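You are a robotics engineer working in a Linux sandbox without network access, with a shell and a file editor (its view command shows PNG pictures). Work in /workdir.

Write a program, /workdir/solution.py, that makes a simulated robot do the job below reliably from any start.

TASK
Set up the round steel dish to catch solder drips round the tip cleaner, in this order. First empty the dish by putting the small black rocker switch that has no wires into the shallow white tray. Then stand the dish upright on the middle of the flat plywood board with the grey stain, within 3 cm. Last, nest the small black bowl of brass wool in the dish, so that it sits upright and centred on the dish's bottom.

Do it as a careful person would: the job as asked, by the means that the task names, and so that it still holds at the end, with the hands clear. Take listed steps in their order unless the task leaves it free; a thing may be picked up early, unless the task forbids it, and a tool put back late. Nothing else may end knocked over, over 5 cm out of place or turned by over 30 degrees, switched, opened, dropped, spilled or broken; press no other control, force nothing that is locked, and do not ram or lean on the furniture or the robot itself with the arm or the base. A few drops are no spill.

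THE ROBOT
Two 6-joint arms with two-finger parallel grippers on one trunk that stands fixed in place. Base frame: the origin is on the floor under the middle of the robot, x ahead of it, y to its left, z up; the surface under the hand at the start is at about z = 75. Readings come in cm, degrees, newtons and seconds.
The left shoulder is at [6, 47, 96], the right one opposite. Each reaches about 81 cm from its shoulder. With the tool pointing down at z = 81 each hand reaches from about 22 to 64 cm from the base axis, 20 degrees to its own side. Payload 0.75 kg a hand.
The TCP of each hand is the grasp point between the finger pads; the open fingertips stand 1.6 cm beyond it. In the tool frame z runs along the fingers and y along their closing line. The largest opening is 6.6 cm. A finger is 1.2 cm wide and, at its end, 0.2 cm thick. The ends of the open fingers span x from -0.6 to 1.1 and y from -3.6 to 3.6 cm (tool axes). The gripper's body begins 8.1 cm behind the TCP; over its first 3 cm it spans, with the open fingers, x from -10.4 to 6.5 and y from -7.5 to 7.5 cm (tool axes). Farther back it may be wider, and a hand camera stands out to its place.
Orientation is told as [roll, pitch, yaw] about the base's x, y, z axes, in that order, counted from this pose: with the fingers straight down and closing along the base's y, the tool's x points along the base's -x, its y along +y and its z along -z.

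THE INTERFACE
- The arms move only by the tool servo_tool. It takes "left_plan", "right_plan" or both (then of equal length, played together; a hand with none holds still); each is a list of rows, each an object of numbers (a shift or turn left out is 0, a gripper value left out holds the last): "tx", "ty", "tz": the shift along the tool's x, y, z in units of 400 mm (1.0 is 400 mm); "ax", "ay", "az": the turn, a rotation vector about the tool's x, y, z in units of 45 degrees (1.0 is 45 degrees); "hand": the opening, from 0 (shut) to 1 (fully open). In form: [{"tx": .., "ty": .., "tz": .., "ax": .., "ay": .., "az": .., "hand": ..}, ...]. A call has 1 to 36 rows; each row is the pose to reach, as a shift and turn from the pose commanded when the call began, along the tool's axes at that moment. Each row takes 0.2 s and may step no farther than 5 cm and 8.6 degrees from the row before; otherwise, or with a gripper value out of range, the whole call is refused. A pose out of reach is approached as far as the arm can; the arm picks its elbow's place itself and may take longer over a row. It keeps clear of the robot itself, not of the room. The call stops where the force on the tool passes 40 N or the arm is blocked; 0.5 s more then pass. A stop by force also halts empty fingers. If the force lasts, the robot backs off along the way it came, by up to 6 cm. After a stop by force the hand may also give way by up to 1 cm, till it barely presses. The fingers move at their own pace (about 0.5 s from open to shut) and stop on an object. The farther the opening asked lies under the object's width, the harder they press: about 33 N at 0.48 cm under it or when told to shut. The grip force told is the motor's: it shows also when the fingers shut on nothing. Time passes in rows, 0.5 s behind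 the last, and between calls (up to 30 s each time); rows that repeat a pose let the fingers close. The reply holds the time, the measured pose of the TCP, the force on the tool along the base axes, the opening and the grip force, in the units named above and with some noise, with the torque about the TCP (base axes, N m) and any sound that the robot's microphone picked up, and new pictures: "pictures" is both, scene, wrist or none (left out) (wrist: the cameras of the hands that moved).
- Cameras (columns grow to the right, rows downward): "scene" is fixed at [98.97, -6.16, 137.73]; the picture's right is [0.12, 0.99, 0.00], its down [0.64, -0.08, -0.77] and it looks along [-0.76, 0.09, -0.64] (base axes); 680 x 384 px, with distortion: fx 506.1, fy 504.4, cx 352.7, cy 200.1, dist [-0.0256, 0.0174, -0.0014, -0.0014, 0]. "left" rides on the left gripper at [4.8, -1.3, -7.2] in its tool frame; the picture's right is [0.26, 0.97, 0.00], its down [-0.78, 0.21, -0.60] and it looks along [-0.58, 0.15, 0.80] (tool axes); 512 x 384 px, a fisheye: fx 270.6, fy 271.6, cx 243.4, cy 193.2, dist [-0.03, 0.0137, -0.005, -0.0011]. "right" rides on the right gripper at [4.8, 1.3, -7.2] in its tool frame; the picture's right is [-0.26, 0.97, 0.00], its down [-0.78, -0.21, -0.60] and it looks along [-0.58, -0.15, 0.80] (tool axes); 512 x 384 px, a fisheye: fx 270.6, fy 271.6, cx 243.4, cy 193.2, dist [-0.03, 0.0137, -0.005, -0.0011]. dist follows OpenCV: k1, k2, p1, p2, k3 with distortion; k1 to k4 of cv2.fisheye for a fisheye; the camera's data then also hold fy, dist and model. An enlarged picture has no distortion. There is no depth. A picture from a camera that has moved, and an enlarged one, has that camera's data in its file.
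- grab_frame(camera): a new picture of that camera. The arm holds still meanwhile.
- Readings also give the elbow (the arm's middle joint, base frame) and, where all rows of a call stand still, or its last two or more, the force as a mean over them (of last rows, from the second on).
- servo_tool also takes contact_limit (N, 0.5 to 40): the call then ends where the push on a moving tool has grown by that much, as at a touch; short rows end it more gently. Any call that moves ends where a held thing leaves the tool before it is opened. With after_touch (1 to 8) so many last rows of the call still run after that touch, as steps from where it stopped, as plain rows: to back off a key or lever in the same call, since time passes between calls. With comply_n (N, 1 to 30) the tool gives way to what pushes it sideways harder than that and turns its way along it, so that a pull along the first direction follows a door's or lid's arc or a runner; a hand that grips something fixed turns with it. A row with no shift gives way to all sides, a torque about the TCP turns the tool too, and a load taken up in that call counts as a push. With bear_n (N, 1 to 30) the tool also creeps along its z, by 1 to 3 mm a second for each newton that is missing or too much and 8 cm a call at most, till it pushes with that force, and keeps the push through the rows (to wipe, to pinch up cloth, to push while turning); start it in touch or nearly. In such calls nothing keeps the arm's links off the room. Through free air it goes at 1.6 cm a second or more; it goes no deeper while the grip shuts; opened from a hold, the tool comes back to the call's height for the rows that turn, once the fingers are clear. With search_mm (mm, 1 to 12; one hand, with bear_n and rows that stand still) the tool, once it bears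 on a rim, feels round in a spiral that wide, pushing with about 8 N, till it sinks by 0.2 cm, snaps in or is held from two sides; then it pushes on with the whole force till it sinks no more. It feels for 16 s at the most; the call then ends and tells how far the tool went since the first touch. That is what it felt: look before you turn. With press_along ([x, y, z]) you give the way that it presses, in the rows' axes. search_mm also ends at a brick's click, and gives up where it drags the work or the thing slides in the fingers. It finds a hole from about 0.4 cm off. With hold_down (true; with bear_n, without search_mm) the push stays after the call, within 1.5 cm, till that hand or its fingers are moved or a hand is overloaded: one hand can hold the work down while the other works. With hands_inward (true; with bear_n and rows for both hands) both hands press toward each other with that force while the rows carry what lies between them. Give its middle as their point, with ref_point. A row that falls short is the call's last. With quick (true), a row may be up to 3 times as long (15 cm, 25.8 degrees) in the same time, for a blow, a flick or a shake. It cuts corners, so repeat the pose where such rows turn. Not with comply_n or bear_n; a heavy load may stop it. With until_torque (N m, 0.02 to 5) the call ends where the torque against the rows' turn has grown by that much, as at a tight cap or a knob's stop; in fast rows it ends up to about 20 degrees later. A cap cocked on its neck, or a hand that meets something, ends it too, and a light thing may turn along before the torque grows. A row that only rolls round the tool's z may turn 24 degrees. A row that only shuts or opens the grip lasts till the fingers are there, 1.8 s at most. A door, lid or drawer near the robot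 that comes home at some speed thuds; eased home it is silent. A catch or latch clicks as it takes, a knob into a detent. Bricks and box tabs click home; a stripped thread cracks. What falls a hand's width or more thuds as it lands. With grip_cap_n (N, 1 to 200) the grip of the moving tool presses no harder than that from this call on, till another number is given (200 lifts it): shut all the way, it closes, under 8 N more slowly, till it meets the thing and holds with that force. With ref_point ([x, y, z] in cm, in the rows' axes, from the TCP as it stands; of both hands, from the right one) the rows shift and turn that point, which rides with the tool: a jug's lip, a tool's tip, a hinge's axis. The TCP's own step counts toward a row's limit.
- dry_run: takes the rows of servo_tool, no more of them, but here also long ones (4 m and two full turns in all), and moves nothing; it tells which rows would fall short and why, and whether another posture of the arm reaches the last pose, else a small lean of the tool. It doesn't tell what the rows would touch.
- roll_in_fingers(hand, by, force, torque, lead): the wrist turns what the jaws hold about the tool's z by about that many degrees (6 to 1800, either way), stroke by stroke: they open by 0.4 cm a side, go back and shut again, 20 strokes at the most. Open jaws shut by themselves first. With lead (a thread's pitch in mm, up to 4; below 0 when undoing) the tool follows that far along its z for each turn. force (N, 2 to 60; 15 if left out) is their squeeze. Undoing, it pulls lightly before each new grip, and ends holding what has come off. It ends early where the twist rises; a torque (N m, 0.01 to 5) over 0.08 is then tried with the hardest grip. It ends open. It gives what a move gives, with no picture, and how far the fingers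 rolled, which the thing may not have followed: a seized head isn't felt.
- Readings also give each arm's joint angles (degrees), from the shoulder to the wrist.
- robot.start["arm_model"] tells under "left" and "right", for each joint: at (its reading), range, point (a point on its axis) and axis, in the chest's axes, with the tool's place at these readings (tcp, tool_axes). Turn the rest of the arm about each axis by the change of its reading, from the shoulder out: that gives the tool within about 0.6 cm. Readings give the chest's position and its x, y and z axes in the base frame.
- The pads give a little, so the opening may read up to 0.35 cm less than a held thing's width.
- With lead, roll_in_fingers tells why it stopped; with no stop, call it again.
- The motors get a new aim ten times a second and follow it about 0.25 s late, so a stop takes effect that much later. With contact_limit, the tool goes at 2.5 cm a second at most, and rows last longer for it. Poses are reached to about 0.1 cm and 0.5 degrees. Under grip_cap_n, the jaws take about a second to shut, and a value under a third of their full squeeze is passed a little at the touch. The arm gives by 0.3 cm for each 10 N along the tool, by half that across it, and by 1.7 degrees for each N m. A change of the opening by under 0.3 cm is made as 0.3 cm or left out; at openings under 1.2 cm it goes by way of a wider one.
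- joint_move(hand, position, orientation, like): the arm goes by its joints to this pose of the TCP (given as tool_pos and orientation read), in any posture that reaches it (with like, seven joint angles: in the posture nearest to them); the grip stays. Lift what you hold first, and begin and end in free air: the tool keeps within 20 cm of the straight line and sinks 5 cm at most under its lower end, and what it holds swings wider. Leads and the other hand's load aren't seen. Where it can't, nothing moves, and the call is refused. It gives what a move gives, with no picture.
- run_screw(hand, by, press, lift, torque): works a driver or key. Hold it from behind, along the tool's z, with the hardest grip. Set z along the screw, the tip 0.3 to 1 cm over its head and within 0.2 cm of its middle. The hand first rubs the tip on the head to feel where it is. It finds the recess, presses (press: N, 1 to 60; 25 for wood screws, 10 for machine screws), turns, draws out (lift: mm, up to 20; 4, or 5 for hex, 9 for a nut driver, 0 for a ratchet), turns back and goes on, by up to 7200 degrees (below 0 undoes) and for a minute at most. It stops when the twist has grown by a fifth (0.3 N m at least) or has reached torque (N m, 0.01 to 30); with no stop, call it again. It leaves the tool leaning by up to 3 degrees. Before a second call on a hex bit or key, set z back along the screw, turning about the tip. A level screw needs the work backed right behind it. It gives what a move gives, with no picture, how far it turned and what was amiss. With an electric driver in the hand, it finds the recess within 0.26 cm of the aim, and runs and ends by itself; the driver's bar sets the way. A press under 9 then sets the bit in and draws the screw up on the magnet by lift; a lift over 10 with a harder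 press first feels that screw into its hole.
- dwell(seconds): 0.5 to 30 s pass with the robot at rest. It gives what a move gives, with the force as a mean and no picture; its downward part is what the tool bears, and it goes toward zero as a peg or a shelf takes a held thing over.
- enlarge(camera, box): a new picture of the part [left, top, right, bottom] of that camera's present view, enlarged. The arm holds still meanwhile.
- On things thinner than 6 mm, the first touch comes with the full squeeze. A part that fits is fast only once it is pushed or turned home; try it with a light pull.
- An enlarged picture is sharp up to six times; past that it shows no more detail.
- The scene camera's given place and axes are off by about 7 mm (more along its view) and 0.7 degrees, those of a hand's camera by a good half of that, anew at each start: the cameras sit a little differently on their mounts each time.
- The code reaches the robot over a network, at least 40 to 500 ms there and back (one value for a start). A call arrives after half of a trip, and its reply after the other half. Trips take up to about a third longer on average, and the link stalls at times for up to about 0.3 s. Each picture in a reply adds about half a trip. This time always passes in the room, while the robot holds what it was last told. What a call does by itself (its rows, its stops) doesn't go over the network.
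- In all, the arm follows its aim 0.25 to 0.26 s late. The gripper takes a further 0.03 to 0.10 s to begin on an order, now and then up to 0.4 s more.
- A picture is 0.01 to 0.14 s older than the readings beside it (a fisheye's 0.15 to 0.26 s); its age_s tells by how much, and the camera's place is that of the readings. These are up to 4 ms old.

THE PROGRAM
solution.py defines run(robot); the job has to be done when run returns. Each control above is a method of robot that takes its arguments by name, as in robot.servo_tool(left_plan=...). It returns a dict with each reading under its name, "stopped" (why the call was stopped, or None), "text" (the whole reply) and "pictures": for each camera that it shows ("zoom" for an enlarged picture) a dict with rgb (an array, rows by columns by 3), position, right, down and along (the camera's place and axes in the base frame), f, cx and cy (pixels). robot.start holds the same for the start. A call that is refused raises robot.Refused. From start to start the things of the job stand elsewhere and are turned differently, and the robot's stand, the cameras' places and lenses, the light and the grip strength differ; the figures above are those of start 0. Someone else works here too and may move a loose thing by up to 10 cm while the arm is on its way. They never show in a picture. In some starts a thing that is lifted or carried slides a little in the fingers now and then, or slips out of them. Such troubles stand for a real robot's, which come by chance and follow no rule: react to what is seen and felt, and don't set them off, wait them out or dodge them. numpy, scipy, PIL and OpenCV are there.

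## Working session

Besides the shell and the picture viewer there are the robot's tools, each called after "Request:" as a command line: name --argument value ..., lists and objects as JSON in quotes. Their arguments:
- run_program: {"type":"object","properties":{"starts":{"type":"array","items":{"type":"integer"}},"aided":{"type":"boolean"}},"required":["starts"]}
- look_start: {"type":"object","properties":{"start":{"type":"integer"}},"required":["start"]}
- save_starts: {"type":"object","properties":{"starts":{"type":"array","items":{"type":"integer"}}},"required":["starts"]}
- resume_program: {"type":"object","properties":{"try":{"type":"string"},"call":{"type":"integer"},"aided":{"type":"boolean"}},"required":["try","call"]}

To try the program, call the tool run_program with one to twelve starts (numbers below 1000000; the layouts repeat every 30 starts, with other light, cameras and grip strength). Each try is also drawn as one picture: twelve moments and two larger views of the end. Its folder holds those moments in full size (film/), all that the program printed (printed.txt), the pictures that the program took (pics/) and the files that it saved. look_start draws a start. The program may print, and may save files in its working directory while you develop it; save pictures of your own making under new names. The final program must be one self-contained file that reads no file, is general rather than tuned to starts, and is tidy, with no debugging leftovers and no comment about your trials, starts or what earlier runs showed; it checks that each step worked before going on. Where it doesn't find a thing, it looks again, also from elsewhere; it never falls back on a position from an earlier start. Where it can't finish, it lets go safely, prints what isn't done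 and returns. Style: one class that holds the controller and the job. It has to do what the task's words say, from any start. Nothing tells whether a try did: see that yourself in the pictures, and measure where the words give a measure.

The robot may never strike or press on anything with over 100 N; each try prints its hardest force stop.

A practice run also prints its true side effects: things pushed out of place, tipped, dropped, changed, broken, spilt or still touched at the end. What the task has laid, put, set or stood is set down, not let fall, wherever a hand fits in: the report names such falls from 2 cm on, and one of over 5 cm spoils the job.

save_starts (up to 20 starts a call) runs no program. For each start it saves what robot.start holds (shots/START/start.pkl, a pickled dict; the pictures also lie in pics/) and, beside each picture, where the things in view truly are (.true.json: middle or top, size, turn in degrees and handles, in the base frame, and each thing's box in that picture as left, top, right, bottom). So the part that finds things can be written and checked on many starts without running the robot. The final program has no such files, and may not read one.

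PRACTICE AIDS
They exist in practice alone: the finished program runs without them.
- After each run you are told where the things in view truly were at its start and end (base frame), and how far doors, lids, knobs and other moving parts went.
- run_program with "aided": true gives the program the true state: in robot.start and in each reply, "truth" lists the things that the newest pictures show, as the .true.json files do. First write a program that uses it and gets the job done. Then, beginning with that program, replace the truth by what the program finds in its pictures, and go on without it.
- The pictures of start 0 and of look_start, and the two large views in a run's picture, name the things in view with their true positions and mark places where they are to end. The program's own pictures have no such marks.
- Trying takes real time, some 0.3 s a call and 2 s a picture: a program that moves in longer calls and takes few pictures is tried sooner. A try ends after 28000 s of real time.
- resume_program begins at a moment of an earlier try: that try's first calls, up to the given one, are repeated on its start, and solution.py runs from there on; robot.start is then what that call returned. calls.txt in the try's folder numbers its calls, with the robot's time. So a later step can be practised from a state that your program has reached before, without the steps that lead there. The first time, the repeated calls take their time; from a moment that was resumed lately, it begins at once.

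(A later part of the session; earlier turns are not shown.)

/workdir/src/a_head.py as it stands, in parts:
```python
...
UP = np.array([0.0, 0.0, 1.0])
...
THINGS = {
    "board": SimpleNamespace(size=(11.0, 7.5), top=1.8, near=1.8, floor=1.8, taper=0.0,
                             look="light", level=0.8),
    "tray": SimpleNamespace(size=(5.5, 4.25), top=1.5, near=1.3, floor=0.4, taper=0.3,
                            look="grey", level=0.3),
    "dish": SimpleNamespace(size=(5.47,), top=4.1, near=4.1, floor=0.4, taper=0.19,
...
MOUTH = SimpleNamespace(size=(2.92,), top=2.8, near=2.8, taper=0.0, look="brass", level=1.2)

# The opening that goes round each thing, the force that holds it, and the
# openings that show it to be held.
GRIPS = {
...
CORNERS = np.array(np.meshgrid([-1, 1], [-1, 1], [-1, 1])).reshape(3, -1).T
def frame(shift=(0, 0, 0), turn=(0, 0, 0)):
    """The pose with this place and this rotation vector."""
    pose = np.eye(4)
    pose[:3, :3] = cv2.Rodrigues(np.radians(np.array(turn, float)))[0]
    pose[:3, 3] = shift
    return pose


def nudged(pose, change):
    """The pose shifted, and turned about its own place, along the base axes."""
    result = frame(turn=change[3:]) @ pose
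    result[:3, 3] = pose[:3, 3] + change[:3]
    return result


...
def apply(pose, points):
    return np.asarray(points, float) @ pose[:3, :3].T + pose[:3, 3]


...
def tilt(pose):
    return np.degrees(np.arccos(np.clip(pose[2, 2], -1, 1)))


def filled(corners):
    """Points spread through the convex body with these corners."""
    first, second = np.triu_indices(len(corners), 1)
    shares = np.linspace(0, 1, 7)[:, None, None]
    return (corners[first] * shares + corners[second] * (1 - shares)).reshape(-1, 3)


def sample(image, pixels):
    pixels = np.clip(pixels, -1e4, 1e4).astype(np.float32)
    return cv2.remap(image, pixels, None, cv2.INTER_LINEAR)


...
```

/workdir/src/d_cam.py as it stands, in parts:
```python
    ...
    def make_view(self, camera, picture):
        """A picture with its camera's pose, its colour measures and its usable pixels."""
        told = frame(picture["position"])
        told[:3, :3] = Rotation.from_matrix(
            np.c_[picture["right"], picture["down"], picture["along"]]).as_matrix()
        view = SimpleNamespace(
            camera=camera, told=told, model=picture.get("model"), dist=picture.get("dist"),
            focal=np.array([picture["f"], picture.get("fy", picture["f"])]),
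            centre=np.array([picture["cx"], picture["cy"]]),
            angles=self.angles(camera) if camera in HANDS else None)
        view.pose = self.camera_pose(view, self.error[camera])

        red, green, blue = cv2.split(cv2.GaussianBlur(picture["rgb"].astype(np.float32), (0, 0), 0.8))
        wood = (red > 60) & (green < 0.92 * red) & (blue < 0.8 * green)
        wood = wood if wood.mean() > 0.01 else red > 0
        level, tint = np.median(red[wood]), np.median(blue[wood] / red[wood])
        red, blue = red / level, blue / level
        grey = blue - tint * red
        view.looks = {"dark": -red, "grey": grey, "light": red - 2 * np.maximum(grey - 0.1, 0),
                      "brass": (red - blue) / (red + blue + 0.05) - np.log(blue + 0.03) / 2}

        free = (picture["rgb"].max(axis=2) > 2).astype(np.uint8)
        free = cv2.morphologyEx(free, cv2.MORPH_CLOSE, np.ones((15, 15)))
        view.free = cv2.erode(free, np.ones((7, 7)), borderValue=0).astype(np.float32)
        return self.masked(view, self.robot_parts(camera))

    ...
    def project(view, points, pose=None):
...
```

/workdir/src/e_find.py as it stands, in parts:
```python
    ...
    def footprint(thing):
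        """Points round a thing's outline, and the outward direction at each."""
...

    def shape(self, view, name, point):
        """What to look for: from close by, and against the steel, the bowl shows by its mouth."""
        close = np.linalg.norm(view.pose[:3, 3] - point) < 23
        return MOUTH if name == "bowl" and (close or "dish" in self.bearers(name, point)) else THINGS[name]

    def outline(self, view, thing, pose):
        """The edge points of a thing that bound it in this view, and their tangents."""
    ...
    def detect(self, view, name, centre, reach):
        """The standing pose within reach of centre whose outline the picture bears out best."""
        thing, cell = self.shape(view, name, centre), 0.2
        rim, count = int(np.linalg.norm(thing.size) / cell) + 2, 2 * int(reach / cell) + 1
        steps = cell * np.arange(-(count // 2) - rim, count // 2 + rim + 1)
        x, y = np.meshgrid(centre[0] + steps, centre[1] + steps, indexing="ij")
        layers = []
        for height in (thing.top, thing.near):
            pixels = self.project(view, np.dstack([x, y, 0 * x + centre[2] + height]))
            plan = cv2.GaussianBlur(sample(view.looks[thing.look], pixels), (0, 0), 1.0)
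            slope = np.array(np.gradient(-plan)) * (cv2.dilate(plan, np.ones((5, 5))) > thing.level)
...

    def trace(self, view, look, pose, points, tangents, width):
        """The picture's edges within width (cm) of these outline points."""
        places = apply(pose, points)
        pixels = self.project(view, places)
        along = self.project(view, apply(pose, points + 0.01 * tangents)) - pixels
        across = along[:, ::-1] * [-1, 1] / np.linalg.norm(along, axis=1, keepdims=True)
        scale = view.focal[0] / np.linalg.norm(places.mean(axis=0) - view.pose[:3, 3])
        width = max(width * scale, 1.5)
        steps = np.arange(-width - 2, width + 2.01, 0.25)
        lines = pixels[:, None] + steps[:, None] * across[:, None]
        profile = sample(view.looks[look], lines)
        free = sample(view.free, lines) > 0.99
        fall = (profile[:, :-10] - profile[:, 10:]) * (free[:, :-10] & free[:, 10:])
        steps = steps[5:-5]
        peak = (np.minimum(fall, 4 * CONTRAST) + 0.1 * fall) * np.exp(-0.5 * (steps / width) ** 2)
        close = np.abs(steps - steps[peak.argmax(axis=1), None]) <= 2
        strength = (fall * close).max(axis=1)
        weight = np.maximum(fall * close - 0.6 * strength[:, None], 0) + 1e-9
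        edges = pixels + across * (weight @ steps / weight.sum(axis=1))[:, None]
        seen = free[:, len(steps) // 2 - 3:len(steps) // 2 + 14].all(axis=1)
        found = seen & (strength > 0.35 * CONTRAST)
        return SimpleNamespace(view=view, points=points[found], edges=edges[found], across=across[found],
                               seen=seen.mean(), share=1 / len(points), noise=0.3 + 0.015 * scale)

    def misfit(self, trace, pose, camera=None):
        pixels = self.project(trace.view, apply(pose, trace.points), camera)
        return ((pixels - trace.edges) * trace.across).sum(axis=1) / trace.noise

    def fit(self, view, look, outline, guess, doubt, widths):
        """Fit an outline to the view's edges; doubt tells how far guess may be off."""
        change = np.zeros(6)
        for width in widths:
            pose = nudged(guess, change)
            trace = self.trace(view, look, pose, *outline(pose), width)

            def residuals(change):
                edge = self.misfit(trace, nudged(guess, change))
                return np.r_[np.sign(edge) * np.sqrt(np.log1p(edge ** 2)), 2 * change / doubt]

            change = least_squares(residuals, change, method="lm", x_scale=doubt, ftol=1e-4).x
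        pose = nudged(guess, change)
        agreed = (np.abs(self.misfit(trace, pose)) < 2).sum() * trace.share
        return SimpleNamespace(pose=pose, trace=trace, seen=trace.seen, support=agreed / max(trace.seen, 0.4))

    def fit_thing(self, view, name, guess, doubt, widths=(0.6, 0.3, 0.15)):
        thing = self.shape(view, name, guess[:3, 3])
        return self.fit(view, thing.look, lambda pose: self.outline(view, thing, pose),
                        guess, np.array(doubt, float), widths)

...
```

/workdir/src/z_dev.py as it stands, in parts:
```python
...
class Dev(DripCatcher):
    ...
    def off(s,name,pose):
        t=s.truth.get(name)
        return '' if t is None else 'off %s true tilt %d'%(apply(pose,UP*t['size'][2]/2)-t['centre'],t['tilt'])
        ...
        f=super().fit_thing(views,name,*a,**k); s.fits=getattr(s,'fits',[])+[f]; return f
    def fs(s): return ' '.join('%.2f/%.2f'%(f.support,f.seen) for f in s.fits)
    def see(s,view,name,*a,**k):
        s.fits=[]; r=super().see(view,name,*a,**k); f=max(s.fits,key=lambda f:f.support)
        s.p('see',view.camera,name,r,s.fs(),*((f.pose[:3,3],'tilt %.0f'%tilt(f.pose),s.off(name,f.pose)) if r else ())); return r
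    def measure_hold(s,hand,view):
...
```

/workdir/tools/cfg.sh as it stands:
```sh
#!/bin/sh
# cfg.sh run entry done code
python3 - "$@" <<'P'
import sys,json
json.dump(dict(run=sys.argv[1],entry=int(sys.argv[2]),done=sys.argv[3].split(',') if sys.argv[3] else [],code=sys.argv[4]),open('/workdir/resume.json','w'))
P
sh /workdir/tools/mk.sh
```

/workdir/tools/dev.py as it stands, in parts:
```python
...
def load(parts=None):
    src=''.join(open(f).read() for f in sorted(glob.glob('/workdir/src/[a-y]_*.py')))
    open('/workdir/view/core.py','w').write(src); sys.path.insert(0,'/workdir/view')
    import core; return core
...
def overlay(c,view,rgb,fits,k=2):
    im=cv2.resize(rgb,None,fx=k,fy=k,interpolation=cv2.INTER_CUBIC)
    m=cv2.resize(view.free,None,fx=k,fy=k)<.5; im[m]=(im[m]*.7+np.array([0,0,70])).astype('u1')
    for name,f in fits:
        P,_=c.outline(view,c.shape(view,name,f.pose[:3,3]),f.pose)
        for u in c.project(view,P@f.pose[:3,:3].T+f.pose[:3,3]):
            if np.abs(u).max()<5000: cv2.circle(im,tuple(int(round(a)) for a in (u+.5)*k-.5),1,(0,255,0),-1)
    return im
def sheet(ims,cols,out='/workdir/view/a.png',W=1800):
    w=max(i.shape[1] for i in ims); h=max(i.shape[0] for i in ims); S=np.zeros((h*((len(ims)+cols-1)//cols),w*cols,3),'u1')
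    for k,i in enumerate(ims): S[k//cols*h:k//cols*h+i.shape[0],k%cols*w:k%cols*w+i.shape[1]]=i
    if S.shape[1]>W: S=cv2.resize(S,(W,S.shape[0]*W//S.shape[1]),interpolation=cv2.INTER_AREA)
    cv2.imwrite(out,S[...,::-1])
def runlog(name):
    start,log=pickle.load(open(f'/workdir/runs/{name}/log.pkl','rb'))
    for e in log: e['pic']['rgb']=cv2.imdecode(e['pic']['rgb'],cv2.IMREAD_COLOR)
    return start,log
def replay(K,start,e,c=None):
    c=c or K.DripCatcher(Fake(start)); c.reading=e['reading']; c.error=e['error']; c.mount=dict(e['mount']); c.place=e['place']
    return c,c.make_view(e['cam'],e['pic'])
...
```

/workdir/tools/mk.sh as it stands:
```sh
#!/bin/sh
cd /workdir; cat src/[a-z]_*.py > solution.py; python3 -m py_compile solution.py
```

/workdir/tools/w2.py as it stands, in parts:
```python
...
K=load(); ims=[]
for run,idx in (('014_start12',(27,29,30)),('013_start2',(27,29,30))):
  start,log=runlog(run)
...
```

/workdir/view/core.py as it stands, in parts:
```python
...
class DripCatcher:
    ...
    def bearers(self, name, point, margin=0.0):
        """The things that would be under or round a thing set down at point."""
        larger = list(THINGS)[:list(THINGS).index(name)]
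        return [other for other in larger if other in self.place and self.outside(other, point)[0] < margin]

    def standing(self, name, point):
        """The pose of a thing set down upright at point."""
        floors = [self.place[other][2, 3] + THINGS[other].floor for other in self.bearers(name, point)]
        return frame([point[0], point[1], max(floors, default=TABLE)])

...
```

View /workdir/view/a.png

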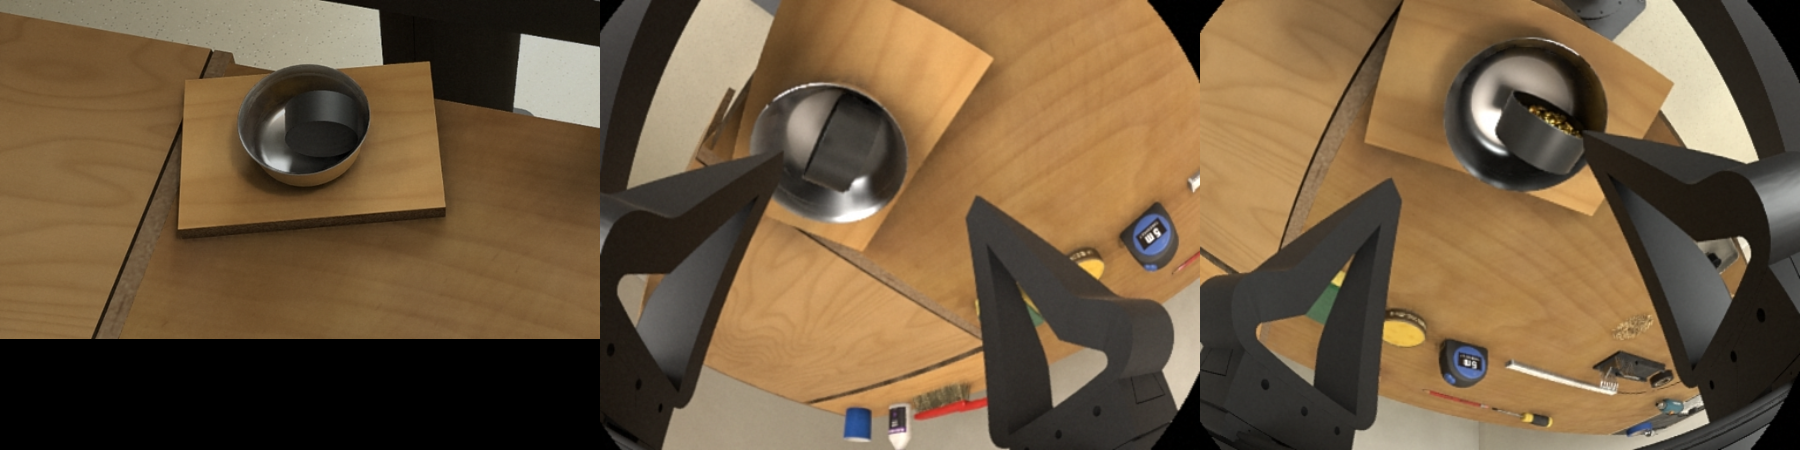

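Request:
resume_program --try "014_start10" --call 109 --aided true

```text
start 10: the program ran to its end; ended at 208 s after 12 calls; force stops 0; side effects: none; picture: runs/017_start10/film.png
truly, at the start (base frame, cm): spare rocker switch middle [53.0, 10.0, 76.5], turned -90.0 degrees; sleeve tray top [29.8, 27.3, 75.4], turned 91.0 degrees; steel dish middle [53.0, 10.0, 77.0], turned -90.0 degrees; plywood offcut middle [32.7, -5.8, 75.9], turned -73.0 degrees; brass wool tip cleaner middle [48.7, -3.1, 76.4], turned 168.0 degrees; sleeve tray middle [29.8, 27.3, 75.8], turned 91.0 degrees; spare switch rocker middle [53.0, 10.0, 77.6], turned to -8.0 degrees (shut -8.0, open 8.0); wooden stick middle [31.0, 41.0, 75.2], turned -76.0 degrees; sponge middle [66.0, -9.0, 76.6]; wax tin middle [66.0, 2.0, 76.0], turned -90.0 degrees; pliers handle middle [36.8, 54.0, 75.5], turned to 41.0 degrees (shut 0.0, open 44.0); tape measure middle [66.0, 13.0, 78.3], turned -80.0 degrees; soldering iron rest middle [55.0, 48.0, 77.7], turned -86.0 degrees
truly, at the end (base frame, cm): spare rocker switch middle [29.6, 27.5, 76.5], turned -91.0 degrees; sleeve tray top [29.8, 27.3, 75.4], turned 91.0 degrees; steel dish middle [32.5, -6.0, 78.8], turned -116.0 degrees; plywood offcut middle [32.7, -5.8, 75.9], turned -73.0 degrees; brass wool tip cleaner middle [42.2, -2.7, 77.4], turned 164.0 degrees; spare switch rocker middle [29.6, 27.5, 77.6], turned to -8.0 degrees (shut -8.0, open 8.0); sleeve tray middle [29.8, 27.3, 75.8], turned 91.0 degrees; wooden stick middle [31.0, 41.0, 75.2], turned -76.0 degrees; pliers handle middle [36.8, 54.0, 75.5], turned to 41.0 degrees (shut 0.0, open 44.0); hinged desk lid middle [45.0, -48.0, 72.9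], turned to -0.0 degrees (shut 0.0, open 80.0); flat-nose pliers middle [37.4, 60.1, 75.6], turned -90.0 degrees; soldering iron rest middle [55.0, 48.0, 77.7], turned -86.0 degrees
truly, parts that move: spare switch rocker turns from -8 (shut) to 8 (open) degrees: -8 at the start, -8 to -8 on the way, -8 at the end; pliers handle turns from 0 (shut) to 44 (open) degrees: 41 at the start, 41 to 41 on the way, 41 at the end; hinged desk lid turns from 0 (shut) to 80 (open) degrees: -0 at the start, -0 to -0 on the way, -0 at the end
  [1|-1] carry True [37.5  -4.75 80.29] err [ 0.3   0.19  5.86  1.1  -1.64 -0.15] q [53. 32. 83. -2. 52.  6.] F [13.1, 16.3, -5.0] w 5.96
  [2|-1] grip right 6.6 200 -> 6.59 0.1
  [3|-1] grip right 6.6 200 -> 6.59 0.2
  [4|-1] grip right 6.6 200 -> 6.59 0.0
  [5|-1] move right [ 26. -30. 102.] lean 0 err [-0.79 -0.42 -1.36  0.69 -0.39  0.47] q [ 41. -19. 120.  -1.  80.  -0.] F [8.4, 8.9, 1.8] w 6.59
   ## truth bowl [48.7, -3.0, 78.8] -> [42.2, -2.7, 77.4] tilt 21
  [7|0] move left [34.48  0.59 92.15] lean 7 err [-0.26  0.26  0.03  0.48  0.03  0.18] q [59. 36. 64. -0. 74.  3.] F [-11.7, 19.8, -4.0] w 6.59
  [9|1] move left [ 26.  30. 102.] lean 0 err [-0.02 -0.29  0.18 -0.92 -0.21 -0.44] q [ 41. -18. 116.   0.  82.   2.] F [5.6, -6.7, -0.3] w 6.59
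  [10|1] move right [34.73 -8.57 92.03] lean 3 err [ 0.31  0.05  0.85 -1.    0.6  -0.56] q [53. 26. 79. -1. 75.  1.] F [-10.4, -14.6, -2.6] w 6.59
NOW {'name': 'brass wool tip cleaner', 'centre': [42.2, -2.7, 77.4], 'size': [6.2, 6.0, 2.8], 'yaw': 164.0, 'tilt': 21, 'foot_top_z': [74.6, 80.2]} {'name': 'steel dish', 'centre': [32.5, -6.0, 78.8], 'size': [11.0, 10.7, 4.1], 'yaw': -116.0, 'tilt': 0, 'foot_top_z': [76.8, 80.9]}
Stopped: end
  [12|2] move right [ 26. -30. 102.] lean 0 err [-0.43 -0.03 -0.86  1.11 -0.43  0.37] q [ 40. -18. 119.  -0.  80.  -0.] F [8.4, 9.8, 1.7] w 6.59
switch to tray: done
dish to board: done
bowl to dish: NOT done
TRUE dish-board 0.28 bowl-dish 10.25 switch-tray 0.28 tilts [0, 21, 0] calls 12 pics 3
```

```bash
cd /workdir && sh tools/cfg.sh 014_start10 39 switch,dish "s.drop(3.4); raise RuntimeError('end')"
```

```text
(no output)
```

Request:
resume_program --try "014_start10" --call 109 --aided true

```text
start 10: the program ran to its end; ended at 208 s after 12 calls; force stops 0; side effects: tip cleaner tipped; picture: runs/018_start10/film.png
truly, at the start (base frame, cm): spare rocker switch middle [53.0, 10.0, 76.5], turned -90.0 degrees; sleeve tray top [29.8, 27.3, 75.4], turned 91.0 degrees; steel dish middle [53.0, 10.0, 77.0], turned -90.0 degrees; plywood offcut middle [32.7, -5.8, 75.9], turned -73.0 degrees; brass wool tip cleaner middle [48.7, -3.1, 76.4], turned 168.0 degrees; sleeve tray middle [29.8, 27.3, 75.8], turned 91.0 degrees; spare switch rocker middle [53.0, 10.0, 77.6], turned to -8.0 degrees (shut -8.0, open 8.0); wooden stick middle [31.0, 41.0, 75.2], turned -76.0 degrees; sponge middle [66.0, -9.0, 76.6]; wax tin middle [66.0, 2.0, 76.0], turned -90.0 degrees; pliers handle middle [36.8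, 54.0, 75.5], turned to 41.0 degrees (shut 0.0, open 44.0); tape measure middle [66.0, 13.0, 78.3], turned -80.0 degrees; soldering iron rest middle [55.0, 48.0, 77.7], turned -86.0 degrees
truly, at the end (base frame, cm): spare rocker switch middle [29.6, 27.5, 76.5], turned -91.0 degrees; sleeve tray top [29.8, 27.3, 75.4], turned 91.0 degrees; steel dish middle [32.8, -5.8, 78.8], turned -115.0 degrees; plywood offcut middle [32.7, -5.8, 75.9], turned -73.0 degrees; brass wool tip cleaner middle [33.1, -4.9, 80.2], turned 126.0 degrees; spare switch rocker middle [29.6, 27.5, 77.6], turned to -8.0 degrees (shut -8.0, open 8.0); sleeve tray middle [29.8, 27.3, 75.8], turned 91.0 degrees; wooden stick middle [31.0, 41.0, 75.2], turned -76.0 degrees; pliers handle middle [36.8, 54.0, 75.5], turned to 41.0 degrees (shut 0.0, open 44.0); hinged desk lid middle [45.0, -48.0, 72.9], turned to -0.0 degrees (shut 0.0, open 80.0); flat-nose pliers middle [37.4, 60.1, 75.6], turned -90.0 degrees; soldering iron rest middle [55.0, 48.0, 77.7], turned -86.0 degrees
truly, parts that move: spare switch rocker turns from -8 (shut) to 8 (open) degrees: -8 at the start, -8 to -8 on the way, -8 at the end; pliers handle turns from 0 (shut) to 44 (open) degrees: 41 at the start, 41 to 41 on the way, 41 at the end; hinged desk lid turns from 0 (shut) to 80 (open) degrees: -0 at the start, -0 to -0 on the way, -0 at the end
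  [1|-1] carry True [36.71 -4.9  80.29] err [ 0.3   0.24  5.8   0.97 -1.76  0.01] q [54. 32. 85. -2. 51.  7.] F [12.5, 15.9, -5.4] w 6.03
  [2|-1] grip right 6.6 200 -> 6.59 0.1
  [3|-1] grip right 6.6 200 -> 6.59 0.2
  [4|-1] grip right 6.6 200 -> 6.59 0.0
  [5|-1] move right [ 26. -30. 102.] lean 0 err [-0.7  -0.44 -1.18  1.13 -0.16  0.16] q [ 40. -19. 120.  -0.  80.  -0.] F [8.4, 9.0, 1.9] w 6.59
   ## truth bowl [48.7, -3.0, 78.8] -> [33.1, -4.9, 80.2] tilt 88
  [7|0] move left [33.82  0.37 92.13] lean 7 err [-0.25  0.19  0.05  0.32 -0.18  0.01] q [60. 36. 64. -0. 74.  3.] F [-11.4, 19.9, -4.0] w 6.59
  [9|1] move left [ 26.  30. 102.] lean 0 err [ 0.1  -0.16  0.22 -1.04 -0.37 -0.44] q [ 41. -18. 116.   0.  81.   2.] F [7.9, -9.0, 2.6] w 6.59
  [10|1] move right [33.98 -8.75 92.03] lean 3 err [ 0.36  0.01  0.86 -1.35  0.45 -0.28] q [54. 25. 80. -1. 74.  0.] F [-10.2, -14.4, -2.6] w 6.59
NOW {'name': 'brass wool tip cleaner', 'centre': [33.1, -4.9, 80.2], 'size': [6.2, 6.0, 2.8], 'yaw': 126.0, 'tilt': 88, 'foot_top_z': [76.5, 83.9]} {'name': 'steel dish', 'centre': [32.8, -5.8, 78.8], 'size': [11.0, 10.7, 4.1], 'yaw': -115.0, 'tilt': 0, 'foot_top_z': [76.8, 80.9]}
Stopped: end
  [12|2] move right [ 26. -30. 102.] lean 0 err [-0.42 -0.11 -0.86  1.26 -0.31  0.47] q [ 40. -18. 119.  -0.  80.  -1.] F [8.9, 9.1, 1.7] w 6.59
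switch to tray: done
dish to board: done
bowl to dish: NOT done
TRUE dish-board 0.10 bowl-dish 0.95 switch-tray 0.28 tilts [0, 88, 0] calls 12 pics 3
```

```bash
cd /workdir && sh tools/cfg.sh 014_start10 39 switch,dish "s.drop(5.6,ang=60); raise RuntimeError('end')"
```

```text
(no output)
```

Request:
resume_program --try "014_start10" --call 109 --aided true

```text
start 10: the program ran to its end; ended at 209 s after 12 calls; force stops 0; side effects: none; picture: runs/019_start10/film.png
truly, at the start (base frame, cm): spare rocker switch middle [53.0, 10.0, 76.5], turned -90.0 degrees; sleeve tray top [29.8, 27.3, 75.4], turned 91.0 degrees; steel dish middle [53.0, 10.0, 77.0], turned -90.0 degrees; plywood offcut middle [32.7, -5.8, 75.9], turned -73.0 degrees; brass wool tip cleaner middle [48.7, -3.1, 76.4], turned 168.0 degrees; sleeve tray middle [29.8, 27.3, 75.8], turned 91.0 degrees; spare switch rocker middle [53.0, 10.0, 77.6], turned to -8.0 degrees (shut -8.0, open 8.0); wooden stick middle [31.0, 41.0, 75.2], turned -76.0 degrees; sponge middle [66.0, -9.0, 76.6]; wax tin middle [66.0, 2.0, 76.0], turned -90.0 degrees; pliers handle middle [36.8, 54.0, 75.5], turned to 41.0 degrees (shut 0.0, open 44.0); tape measure middle [66.0, 13.0, 78.3], turned -80.0 degrees; soldering iron rest middle [55.0, 48.0, 77.7], turned -86.0 degrees
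truly, at the end (base frame, cm): spare rocker switch middle [29.6, 27.5, 76.5], turned -91.0 degrees; sleeve tray top [29.8, 27.3, 75.4], turned 91.0 degrees; steel dish middle [32.6, -5.9, 78.8], turned -116.0 degrees; plywood offcut middle [32.7, -5.8, 75.9], turned -73.0 degrees; brass wool tip cleaner middle [45.0, 22.2, 76.4], turned -30.0 degrees; spare switch rocker middle [29.6, 27.5, 77.6], turned to -8.0 degrees (shut -8.0, open 8.0); sleeve tray middle [29.8, 27.3, 75.8], turned 91.0 degrees; wooden stick middle [31.0, 41.0, 75.2], turned -76.0 degrees; pliers handle middle [36.8, 54.0, 75.5], turned to 41.0 degrees (shut 0.0, open 44.0); hinged desk lid middle [45.0, -48.0, 72.9], turned to -0.0 degrees (shut 0.0, open 80.0); flat-nose pliers middle [37.4, 60.1, 75.6], turned -90.0 degrees; soldering iron rest middle [55.0, 48.0, 77.7], turned -86.0 degrees
truly, parts that move: spare switch rocker turns from -8 (shut) to 8 (open) degrees: -8 at the start, -8 to -8 on the way, -8 at the end; pliers handle turns from 0 (shut) to 44 (open) degrees: 41 at the start, 41 to 41 on the way, 41 at the end; hinged desk lid turns from 0 (shut) to 80 (open) degrees: -0 at the start, -0 to -0 on the way, -0 at the end
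  [1|-1] carry True [35.22 -0.25 80.29] err [ 0.26  0.19  5.99  1.31 -1.85 -0.11] q [59. 37. 75. -4. 56. 12.] F [12.7, 19.3, -4.6] w 6.07
  [2|-1] grip right 6.6 200 -> 6.59 0.1
  [3|-1] grip right 6.6 200 -> 6.59 0.0
  [4|-1] grip right 6.6 200 -> 6.59 0.0
  [5|-1] move right [ 26. -30. 102.] lean 0 err [-0.79 -0.35 -1.38  0.71 -0.1   0.06] q [ 40. -19. 120.  -0.  80.   0.] F [9.1, 9.7, 1.5] w 6.59
   ## truth bowl [48.7, -3.0, 78.8] -> [45.0, 22.2, 76.4] tilt 0
  [7|0] move left [32.79  4.07 92.03] lean 3 err [-0.24  0.25 -0.01  0.3   0.03  0.04] q [59. 30. 74. -0. 74.  3.] F [-10.6, 18.4, -3.7] w 6.59
  [9|1] move left [ 26.  30. 102.] lean 0 err [ 0.13 -0.26  0.27 -1.24 -0.47 -0.34] q [ 40. -18. 116.   0.  81.   2.] F [9.0, -8.3, 3.0] w 6.59
  [10|1] move right [32.79 -4.27 92.03] lean 3 err [ 0.4  -0.    0.98 -1.22  0.6  -0.  ] q [58. 31. 70. -1. 79. -0.] F [-9.0, -18.0, -2.8] w 6.59
NOW {'name': 'brass wool tip cleaner', 'centre': [45.0, 22.2, 76.4], 'size': [6.2, 6.0, 2.8], 'yaw': -30.0, 'tilt': 0, 'foot_top_z': [75.0, 77.8]} {'name': 'steel dish', 'centre': [32.6, -5.9, 78.8], 'size': [11.0, 10.7, 4.1], 'yaw': -116.0, 'tilt': 0, 'foot_top_z': [76.8, 80.9]}
Stopped: end
  [12|2] move right [ 26. -30. 102.] lean 0 err [-0.36 -0.11 -1.08  0.96 -0.55  0.07] q [ 40. -18. 119.  -0.  80.   0.] F [8.0, 9.7, 1.4] w 6.59
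switch to tray: done
dish to board: done
bowl to dish: NOT done
TRUE dish-board 0.14 bowl-dish 30.71 switch-tray 0.28 tilts [0, 0, 0] calls 12 pics 3
```

```bash
cd /workdir && sh tools/cfg.sh 014_start10 39 switch,dish "s.drop(2.2); raise RuntimeError('end')"
```

```text
(no output)
```

Request:
resume_program --try "014_start10" --call 109 --aided true

```text
start 10: the program ran to its end; ended at 208 s after 12 calls; force stops 0; side effects: none; picture: runs/020_start10/film.png
truly, at the start (base frame, cm): spare rocker switch middle [53.0, 10.0, 76.5], turned -90.0 degrees; sleeve tray top [29.8, 27.3, 75.4], turned 91.0 degrees; steel dish middle [53.0, 10.0, 77.0], turned -90.0 degrees; plywood offcut middle [32.7, -5.8, 75.9], turned -73.0 degrees; brass wool tip cleaner middle [48.7, -3.1, 76.4], turned 168.0 degrees; sleeve tray middle [29.8, 27.3, 75.8], turned 91.0 degrees; spare switch rocker middle [53.0, 10.0, 77.6], turned to -8.0 degrees (shut -8.0, open 8.0); wooden stick middle [31.0, 41.0, 75.2], turned -76.0 degrees; sponge middle [66.0, -9.0, 76.6]; wax tin middle [66.0, 2.0, 76.0], turned -90.0 degrees; pliers handle middle [36.8, 54.0, 75.5], turned to 41.0 degrees (shut 0.0, open 44.0); tape measure middle [66.0, 13.0, 78.3], turned -80.0 degrees; soldering iron rest middle [55.0, 48.0, 77.7], turned -86.0 degrees
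truly, at the end (base frame, cm): spare rocker switch middle [29.6, 27.5, 76.5], turned -91.0 degrees; sleeve tray top [29.8, 27.3, 75.4], turned 91.0 degrees; steel dish middle [32.9, -5.7, 78.8], turned -114.0 degrees; plywood offcut middle [32.7, -5.8, 75.9], turned -73.0 degrees; brass wool tip cleaner middle [33.3, -5.4, 78.6], turned 174.0 degrees; spare switch rocker middle [29.6, 27.5, 77.6], turned to -8.0 degrees (shut -8.0, open 8.0); sleeve tray middle [29.8, 27.3, 75.8], turned 91.0 degrees; wooden stick middle [31.0, 41.0, 75.2], turned -76.0 degrees; pliers handle middle [36.8, 54.0, 75.5], turned to 41.0 degrees (shut 0.0, open 44.0); hinged desk lid middle [45.0, -48.0, 72.9], turned to -0.0 degrees (shut 0.0, open 80.0); flat-nose pliers middle [37.4, 60.1, 75.6], turned -90.0 degrees; soldering iron rest middle [55.0, 48.0, 77.7], turned -86.0 degrees
truly, parts that move: spare switch rocker turns from -8 (shut) to 8 (open) degrees: -8 at the start, -8 to -8 on the way, -8 at the end; pliers handle turns from 0 (shut) to 44 (open) degrees: 41 at the start, 41 to 41 on the way, 41 at the end; hinged desk lid turns from 0 (shut) to 80 (open) degrees: -0 at the start, -0 to -0 on the way, -0 at the end
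  [1|-1] carry True [35.53 -5.12 80.29] err [ 0.25  0.18  5.73  1.18 -1.66  0.03] q [55. 30. 88. -2. 50.  8.] F [12.0, 15.8, -5.1] w 6.07
  [2|-1] grip right 6.6 200 -> 6.59 0.1
  [3|-1] grip right 6.6 200 -> 6.59 0.0
  [4|-1] grip right 6.6 200 -> 6.59 0.0
  [5|-1] move right [ 26. -30. 102.] lean 0 err [-0.73 -0.46 -1.1   0.83 -0.41  0.27] q [ 40. -19. 120.  -0.  80.  -0.] F [9.0, 9.6, 1.7] w 6.59
   ## truth dish [32.6, -5.9, 78.8] -> [32.9, -5.7, 78.8] tilt 0
   ## truth bowl [48.7, -3.0, 78.8] -> [33.3, -5.4, 78.6] tilt 0
  [7|0] move left [32.81  0.03 92.11] lean 6 err [-0.27  0.23  0.05  0.54 -0.    0.1 ] q [61. 36. 64. -0. 75.  3.] F [-11.3, 21.3, -4.2] w 6.59
  [9|1] move left [ 26.  30. 102.] lean 0 err [ 0.11 -0.26  0.2  -1.31 -0.55 -0.14] q [ 41. -18. 116.   0.  81.   2.] F [9.1, -8.5, 3.3] w 6.59
  [10|1] move right [32.84 -9.02 92.03] lean 3 err [ 0.37  0.05  0.73 -1.3   0.52 -0.63] q [54. 24. 83. -1. 73.  1.] F [-9.5, -15.6, -2.1] w 6.59
NOW {'name': 'brass wool tip cleaner', 'centre': [33.3, -5.4, 78.6], 'size': [6.2, 6.0, 2.8], 'yaw': 174.0, 'tilt': 0, 'foot_top_z': [77.2, 80.0]} {'name': 'steel dish', 'centre': [32.9, -5.7, 78.8], 'size': [11.0, 10.7, 4.1], 'yaw': -114.0, 'tilt': 0, 'foot_top_z': [76.8, 80.9]}
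Stopped: end
  [12|2] move right [ 26. -30. 102.] lean 0 err [-0.44 -0.07 -0.85  1.1  -0.57  0.57] q [ 40. -18. 119.  -0.  80.  -0.] F [8.9, 9.1, 3.1] w 6.59
switch to tray: done
dish to board: done
bowl to dish: NOT done
TRUE dish-board 0.22 bowl-dish 0.50 switch-tray 0.28 tilts [0, 0, 0] calls 12 pics 3
```

```bash
cd /workdir && rm -f resume.json && cp -r src src_old2 && python3 - <<'E'
import re
s=open('src/e_find.py').read()

s=s.replace('''    def shape(self, view, name, point):
        """What to look for: from close by, and against the steel, the bowl shows by its mouth."""
        close = np.linalg.norm(view.pose[:3, 3] - point) < 23
        return MOUTH if name == "bowl" and (close or "dish" in self.bearers(name, point)) else THINGS[name]
''','''    def shape(self, view, name, pose):
        """What to look for: from close by, and against the steel, the bowl shows by its mouth."""
        close = np.linalg.norm((view.pose - pose)[:3, 3]) < 23 or "dish" in self.bearers(name, pose[:3, 3])
        return MOUTH if name == "bowl" and close and quarters(pose) == 0 else THINGS[name]
''')
s=s.replace("thing, cell = self.shape(view, name, centre), 0.2","thing, cell = self.shape(view, name, frame(centre)), 0.2")

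s=s.replace('''    def trace(self, view, look''','''    def detect_fallen(self, view, centre, reach):
        """Poses of the bowl within reach of centre, at any tilt, that the picture bears out best."""
        (radius,), height = THINGS["bowl"].size, THINGS["bowl"].top
        steps = np.arange(-reach, reach + 0.1, 0.5)
        middles = centre + np.stack(np.meshgrid(steps, steps, 2.5), axis=-1).reshape(-1, 1, 3)
        dark = cv2.GaussianBlur(view.looks["dark"], (0, 0), 1.5)
        core = self.project(view, middles + 0.6 * CORNERS)
        likely = np.median(sample((dark + 1) * view.free, core), axis=1) > 1 + THINGS["bowl"].level
        middles, options = middles[likely], []
        first = unit(np.cross(middles - view.pose[:3, 3], view.pose[:3, 0]))
        second = unit(np.cross(middles - view.pose[:3, 3], first))
        angle = np.radians(np.arange(0, 360, 12))[:, None]
        ways = first * np.cos(angle) + second * np.sin(angle)
        for tip, yaw in FALLEN if likely.any() else []:
            turned = frame(turn=yaw * UP) @ frame(turn=(0, tip, 0))
            axis = turned[:3, 2]
            along = (ways @ axis)[..., None]
            edges = middles + radius * unit(ways - along * axis) + height / 2 * np.tanh(8 * along) * axis
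            inner, outer = (self.project(view, edges + side * ways) for side in (-0.4, 0.4))
            fall = np.clip(sample(dark, inner) - sample(dark, outer), -0.2, 0.2)
            score = (fall * sample(view.free, inner) * sample(view.free, outer)).mean(axis=1)
            options.append((score.max(), frame(middles[score.argmax(), 0] - height / 2 * axis) @ turned))
        return [pose for _, pose in sorted(options, key=lambda option: -option[0])[:4]]

    def wool(self, view, pose):
        """Whether the end of the bowl that faces the camera is brassy; None if it can't be seen."""
        eye = unit(apply(np.linalg.inv(pose), view.pose[:3, 3]) - THINGS["bowl"].top / 2 * UP)
        points = filled(0.6 * self.footprint(MOUTH)[0][::9]) + (eye[2] > 0) * (MOUTH.top - 0.3) * UP
        pixels = self.project(view, apply(pose, points))[None]
        free = sample(view.free, pixels) > 0.99
        if abs(eye[2]) < 0.3 or free.mean() < 0.3:
            return None
        return sample(view.looks["warm"], pixels)[free].mean(), eye[2]

    def trace(self, view, look''')

s=s.replace('''    def fit(self, view, look, outline, guess, doubt, widths):
        """Fit an outline to the view's edges; doubt tells how far guess may be off."""
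        change = np.zeros(6)
        for width in widths:
            pose = nudged(guess, change)
            trace = self.trace(view, look, pose, *outline(pose), width)

            def residuals(change):
                edge = self.misfit(trace, nudged(guess, change))
                return np.r_[np.sign(edge) * np.sqrt(np.log1p(edge ** 2)), 2 * change / doubt]

            change = least_squares(residuals, change, method="lm", x_scale=doubt, ftol=1e-4).x
        pose = nudged(guess, change)
''','''    def fit(self, view, look, outline, guess, doubt, widths, pivot=None):
        """Fit an outline to the view's edges; doubt tells how far guess may be off about pivot."""
        pivot = frame(guess[:3, 3]) if pivot is None else pivot
        change, offset = np.zeros(6), np.linalg.inv(pivot) @ guess

        def moved(change):
            return pivot @ frame(change[:3], change[3:]) @ offset

        def residuals(change):
            edge = self.misfit(trace, moved(change))
            return np.r_[np.sign(edge) * np.sqrt(np.log1p(edge ** 2)), 2 * change / doubt]

        for width in widths:
            trace = self.trace(view, look, moved(change), *outline(moved(change)), width)
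            change = least_squares(residuals, change, method="lm", x_scale=doubt, ftol=1e-4).x
        pose = moved(change)
''')
s=s.replace('''widths=(0.6, 0.3, 0.15)):
        thing = self.shape(view, name, guess[:3, 3])
        return self.fit(view, thing.look, lambda pose: self.outline(view, thing, pose),
                        guess, np.array(doubt, float), widths)''','''widths=(0.6, 0.3, 0.15), pivot=None):
        thing = self.shape(view, name, guess)
        return self.fit(view, thing.look, lambda pose: self.outline(view, thing, pose),
                        guess, np.array(doubt, float), widths, pivot)''')
open('src/e_find.py','w').write(s)

s=open('src/d_cam.py').read()
s=s.replace('''        grey = blue - tint * red
''','''        grey, warm = blue - tint * red, (red - blue) / (red + blue + 0.05)
''').replace('''"brass": (red - blue) / (red + blue + 0.05) - np.log(blue + 0.03) / 2}''','''"warm": warm, "brass": warm - np.log(blue + 0.03) / 2}''')
open('src/d_cam.py','w').write(s)

s=open('src/a_head.py').read()
s=s.replace('''def filled(corners)''','''def quarters(pose):
    """0 for a thing that stands, 1 for one on its side and 2 for one upside down."""
    return round(tilt(pose) / 90)


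def unit(vectors):
    return vectors / (np.linalg.norm(vectors, axis=-1, keepdims=True) + 1e-9)


def filled(corners)''')
s=s.replace('''
# The opening that goes round''','''
# The tilts and headings at which to look for a fallen bowl; its outline is alike from both ends.
FALLEN = ([(90, yaw) for yaw in range(0, 180, 15)] + [(135, yaw) for yaw in range(0, 360, 30)]
          + [(160, yaw) for yaw in range(0, 360, 60)] + [(180, 0)])

# The opening that goes round''')
open('src/a_head.py','w').write(s)
s=open('tools/dev.py').read()
s=s.replace("c.shape(view,name,f.pose[:3,3])","c.shape(view,name,f.pose)")
open('tools/dev.py','w').write(s)
E
cd tools; cat > w4.py <<'E'
from dev import *
K=load(); ims=[]
for run,idx in (('014_start12',(40,42,43,44,45,47)),('016_start10',(0,1,2)),('017_start10',(0,1,2)),('018_start10',(0,1,2)),('019_start10',(0,1,2))):
  start,log=runlog(run)
  for i in idx:
    e=log[i]; c,v=replay(K,start,e); t=time.time()
    cen=c.standing('bowl',c.place['bowl'][:3,3])[:3,3]
    G=c.detect_fallen(v,cen,14); t1=time.time()-t
    F=[c.fit_thing(v,'bowl',g,(2,2,1.5,15,15,15),(0.8,0.4,0.2,0.15)) for g in G]
    if not F: print(run,i,'none'); continue
    f=max(F,key=lambda f:f.support); T=e['truth'].get('bowl',{'centre':[0,0,0],'tilt':-1})
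    print(run,i,e['cam'],' '.join('%.2f/%.2f'%(f.support,f.seen) for f in F),'off',K.apply(f.pose,1.4*K.UP)-T['centre'],'tilt %.0f'%K.tilt(f.pose),T['tilt'],'axis',f.pose[:3,2],c.wool(v,f.pose),'%.1f %.1f'%(t1,time.time()-t))
    im=overlay(c,v,e['pic']['rgb'],[('bowl',f)]); u=(c.project(v,K.apply(f.pose,1.4*K.UP))*2).astype(int); im=cv2.copyMakeBorder(im,200,200,200,200,0); u=np.clip(u,0,[im.shape[1]-400,im.shape[0]-400])
    ims.append(im[u[1]:u[1]+400,u[0]:u[0]+400])
sheet(ims,6,W=2100)
E
python3 w4.py
```

```text
014_start12 40 scene 0.97/1.00 0.92/1.00 0.96/1.00 0.89/1.00 off [ 0.44 -0.    0.2 ] tilt 86 88 axis [0.98 0.2  0.06] (np.float32(0.6127714), np.float64(0.40041283073957223)) 0.1 0.2
014_start12 42 scene 0.96/1.00 0.86/1.00 0.96/1.00 0.43/1.00 off [ 0.52 -0.06  0.36] tilt 86 88 axis [0.98 0.2  0.06] (np.float32(0.61032516), np.float64(0.4008880108670235)) 0.1 0.2
014_start12 43 right 0.88/1.00 0.75/1.00 0.88/1.00 0.89/1.00 off [ 0.09 -0.09  0.34] tilt 89 88 axis [0.98 0.19 0.02] (np.float32(0.2863512), np.float64(-0.589155696045324)) 0.0 0.2
014_start12 44 left 0.96/1.00 0.75/1.00 0.56/1.00 0.96/1.00 off [0.24 0.22 0.36] tilt 89 88 axis [0.98 0.2  0.01] (np.float32(0.29764444), np.float64(-0.466503639457474)) 0.0 0.2
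014_start12 45 scene 0.93/1.00 0.93/1.00 0.92/1.00 0.53/1.00 off [ 0.28  0.11 -0.06] tilt 86 88 axis [0.98 0.2  0.06] (np.float32(0.60202944), np.float64(0.401678741585125)) 0.1 0.2
014_start12 47 right 0.74/1.00 0.89/1.00 0.29/1.00 0.51/1.00 off [0.33 0.08 0.05] tilt 89 88 axis [0.98 0.2  0.02] (np.float32(0.3624499), np.float64(-0.3590614554589785)) 0.0 0.2
016_start10 0 scene 0.39/1.00 0.47/1.00 0.42/1.00 0.49/1.00 off [ 3.45  1.12 -0.18] tilt 100 88 axis [ 0.74  0.65 -0.17] (np.float32(0.27146852), np.float64(0.35113475099813096)) 0.1 0.2
016_start10 1 left 0.51/1.00 0.39/1.00 0.46/1.00 0.56/1.00 off [ 1.28  1.39 -0.82] tilt 91 88 axis [-0.04  1.   -0.02] (np.float32(0.096584074), np.float64(0.3574824664080073)) 0.1 0.2
016_start10 2 right 0.33/1.00 0.40/1.00 0.53/1.00 0.51/0.90 off [ 1.89 -1.73  1.54] tilt 91 88 axis [-0.38  0.92 -0.02] None 0.1 0.2
017_start10 0 scene 0.38/1.00 0.32/1.00 0.44/1.00 0.46/1.00 off [-6.97 -0.44  4.59] tilt 142 21 axis [ 0.6  -0.12 -0.79] (np.float32(0.08334843), np.float64(-0.3911964326938103)) 0.1 0.2
017_start10 1 left 0.76/1.00 0.67/1.00 0.50/1.00 0.74/0.97 off [-0.88  0.92  1.58] tilt 91 21 axis [ 0.98 -0.21 -0.01] (np.float32(0.29550284), np.float64(-0.5291313261562716)) 0.1 0.2
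017_start10 2 right 0.54/1.00 0.38/1.00 0.54/1.00 0.53/1.00 off [-1.04 -1.27  2.54] tilt 83 21 axis [0.9  0.42 0.13] (np.float32(0.23479894), np.float64(-0.40224444876630483)) 0.0 0.2
018_start10 0 scene 0.47/1.00 0.50/1.00 0.51/1.00 0.29/1.00 off [ 3.02  1.42 -0.49] tilt 97 88 axis [ 0.72  0.68 -0.12] (np.float32(0.24052034), np.float64(0.3909527880697201)) 0.1 0.2
018_start10 1 left 0.46/1.00 0.43/1.00 0.47/1.00 0.39/1.00 off [ 1.66  1.56 -0.27] tilt 79 88 axis [0.21 0.96 0.2 ] (np.float32(0.06934255), np.float64(0.5025010738701002)) 0.1 0.2
018_start10 2 right 0.42/1.00 0.49/1.00 0.42/1.00 0.46/1.00 off [ 1.68 -0.98  1.63] tilt 78 88 axis [-0.39  0.9   0.21] None 0.1 0.2
019_start10 0 scene 0.29/1.00 0.40/1.00 0.42/1.00 0.47/1.00 off [-10.11 -25.43   4.67] tilt 144 0 axis [ 0.57 -0.14 -0.81] (np.float32(0.08331183), np.float64(-0.4270863530589328)) 0.1 0.2
019_start10 1 left 0.38/1.00 0.35/1.00 0.28/1.00 0.29/1.00 off [-10.91 -24.33   3.73] tilt 98 0 axis [ 0.51  0.85 -0.14] None 0.0 0.2
019_start10 2 right 0.47/1.00 0.51/1.00 0.31/1.00 0.53/1.00 off [-10.39 -24.98   3.22] tilt 136 0 axis [-0.29 -0.63 -0.72] (np.float32(0.057406325), np.float64(-0.47191630293846204)) 0.0 0.2
```

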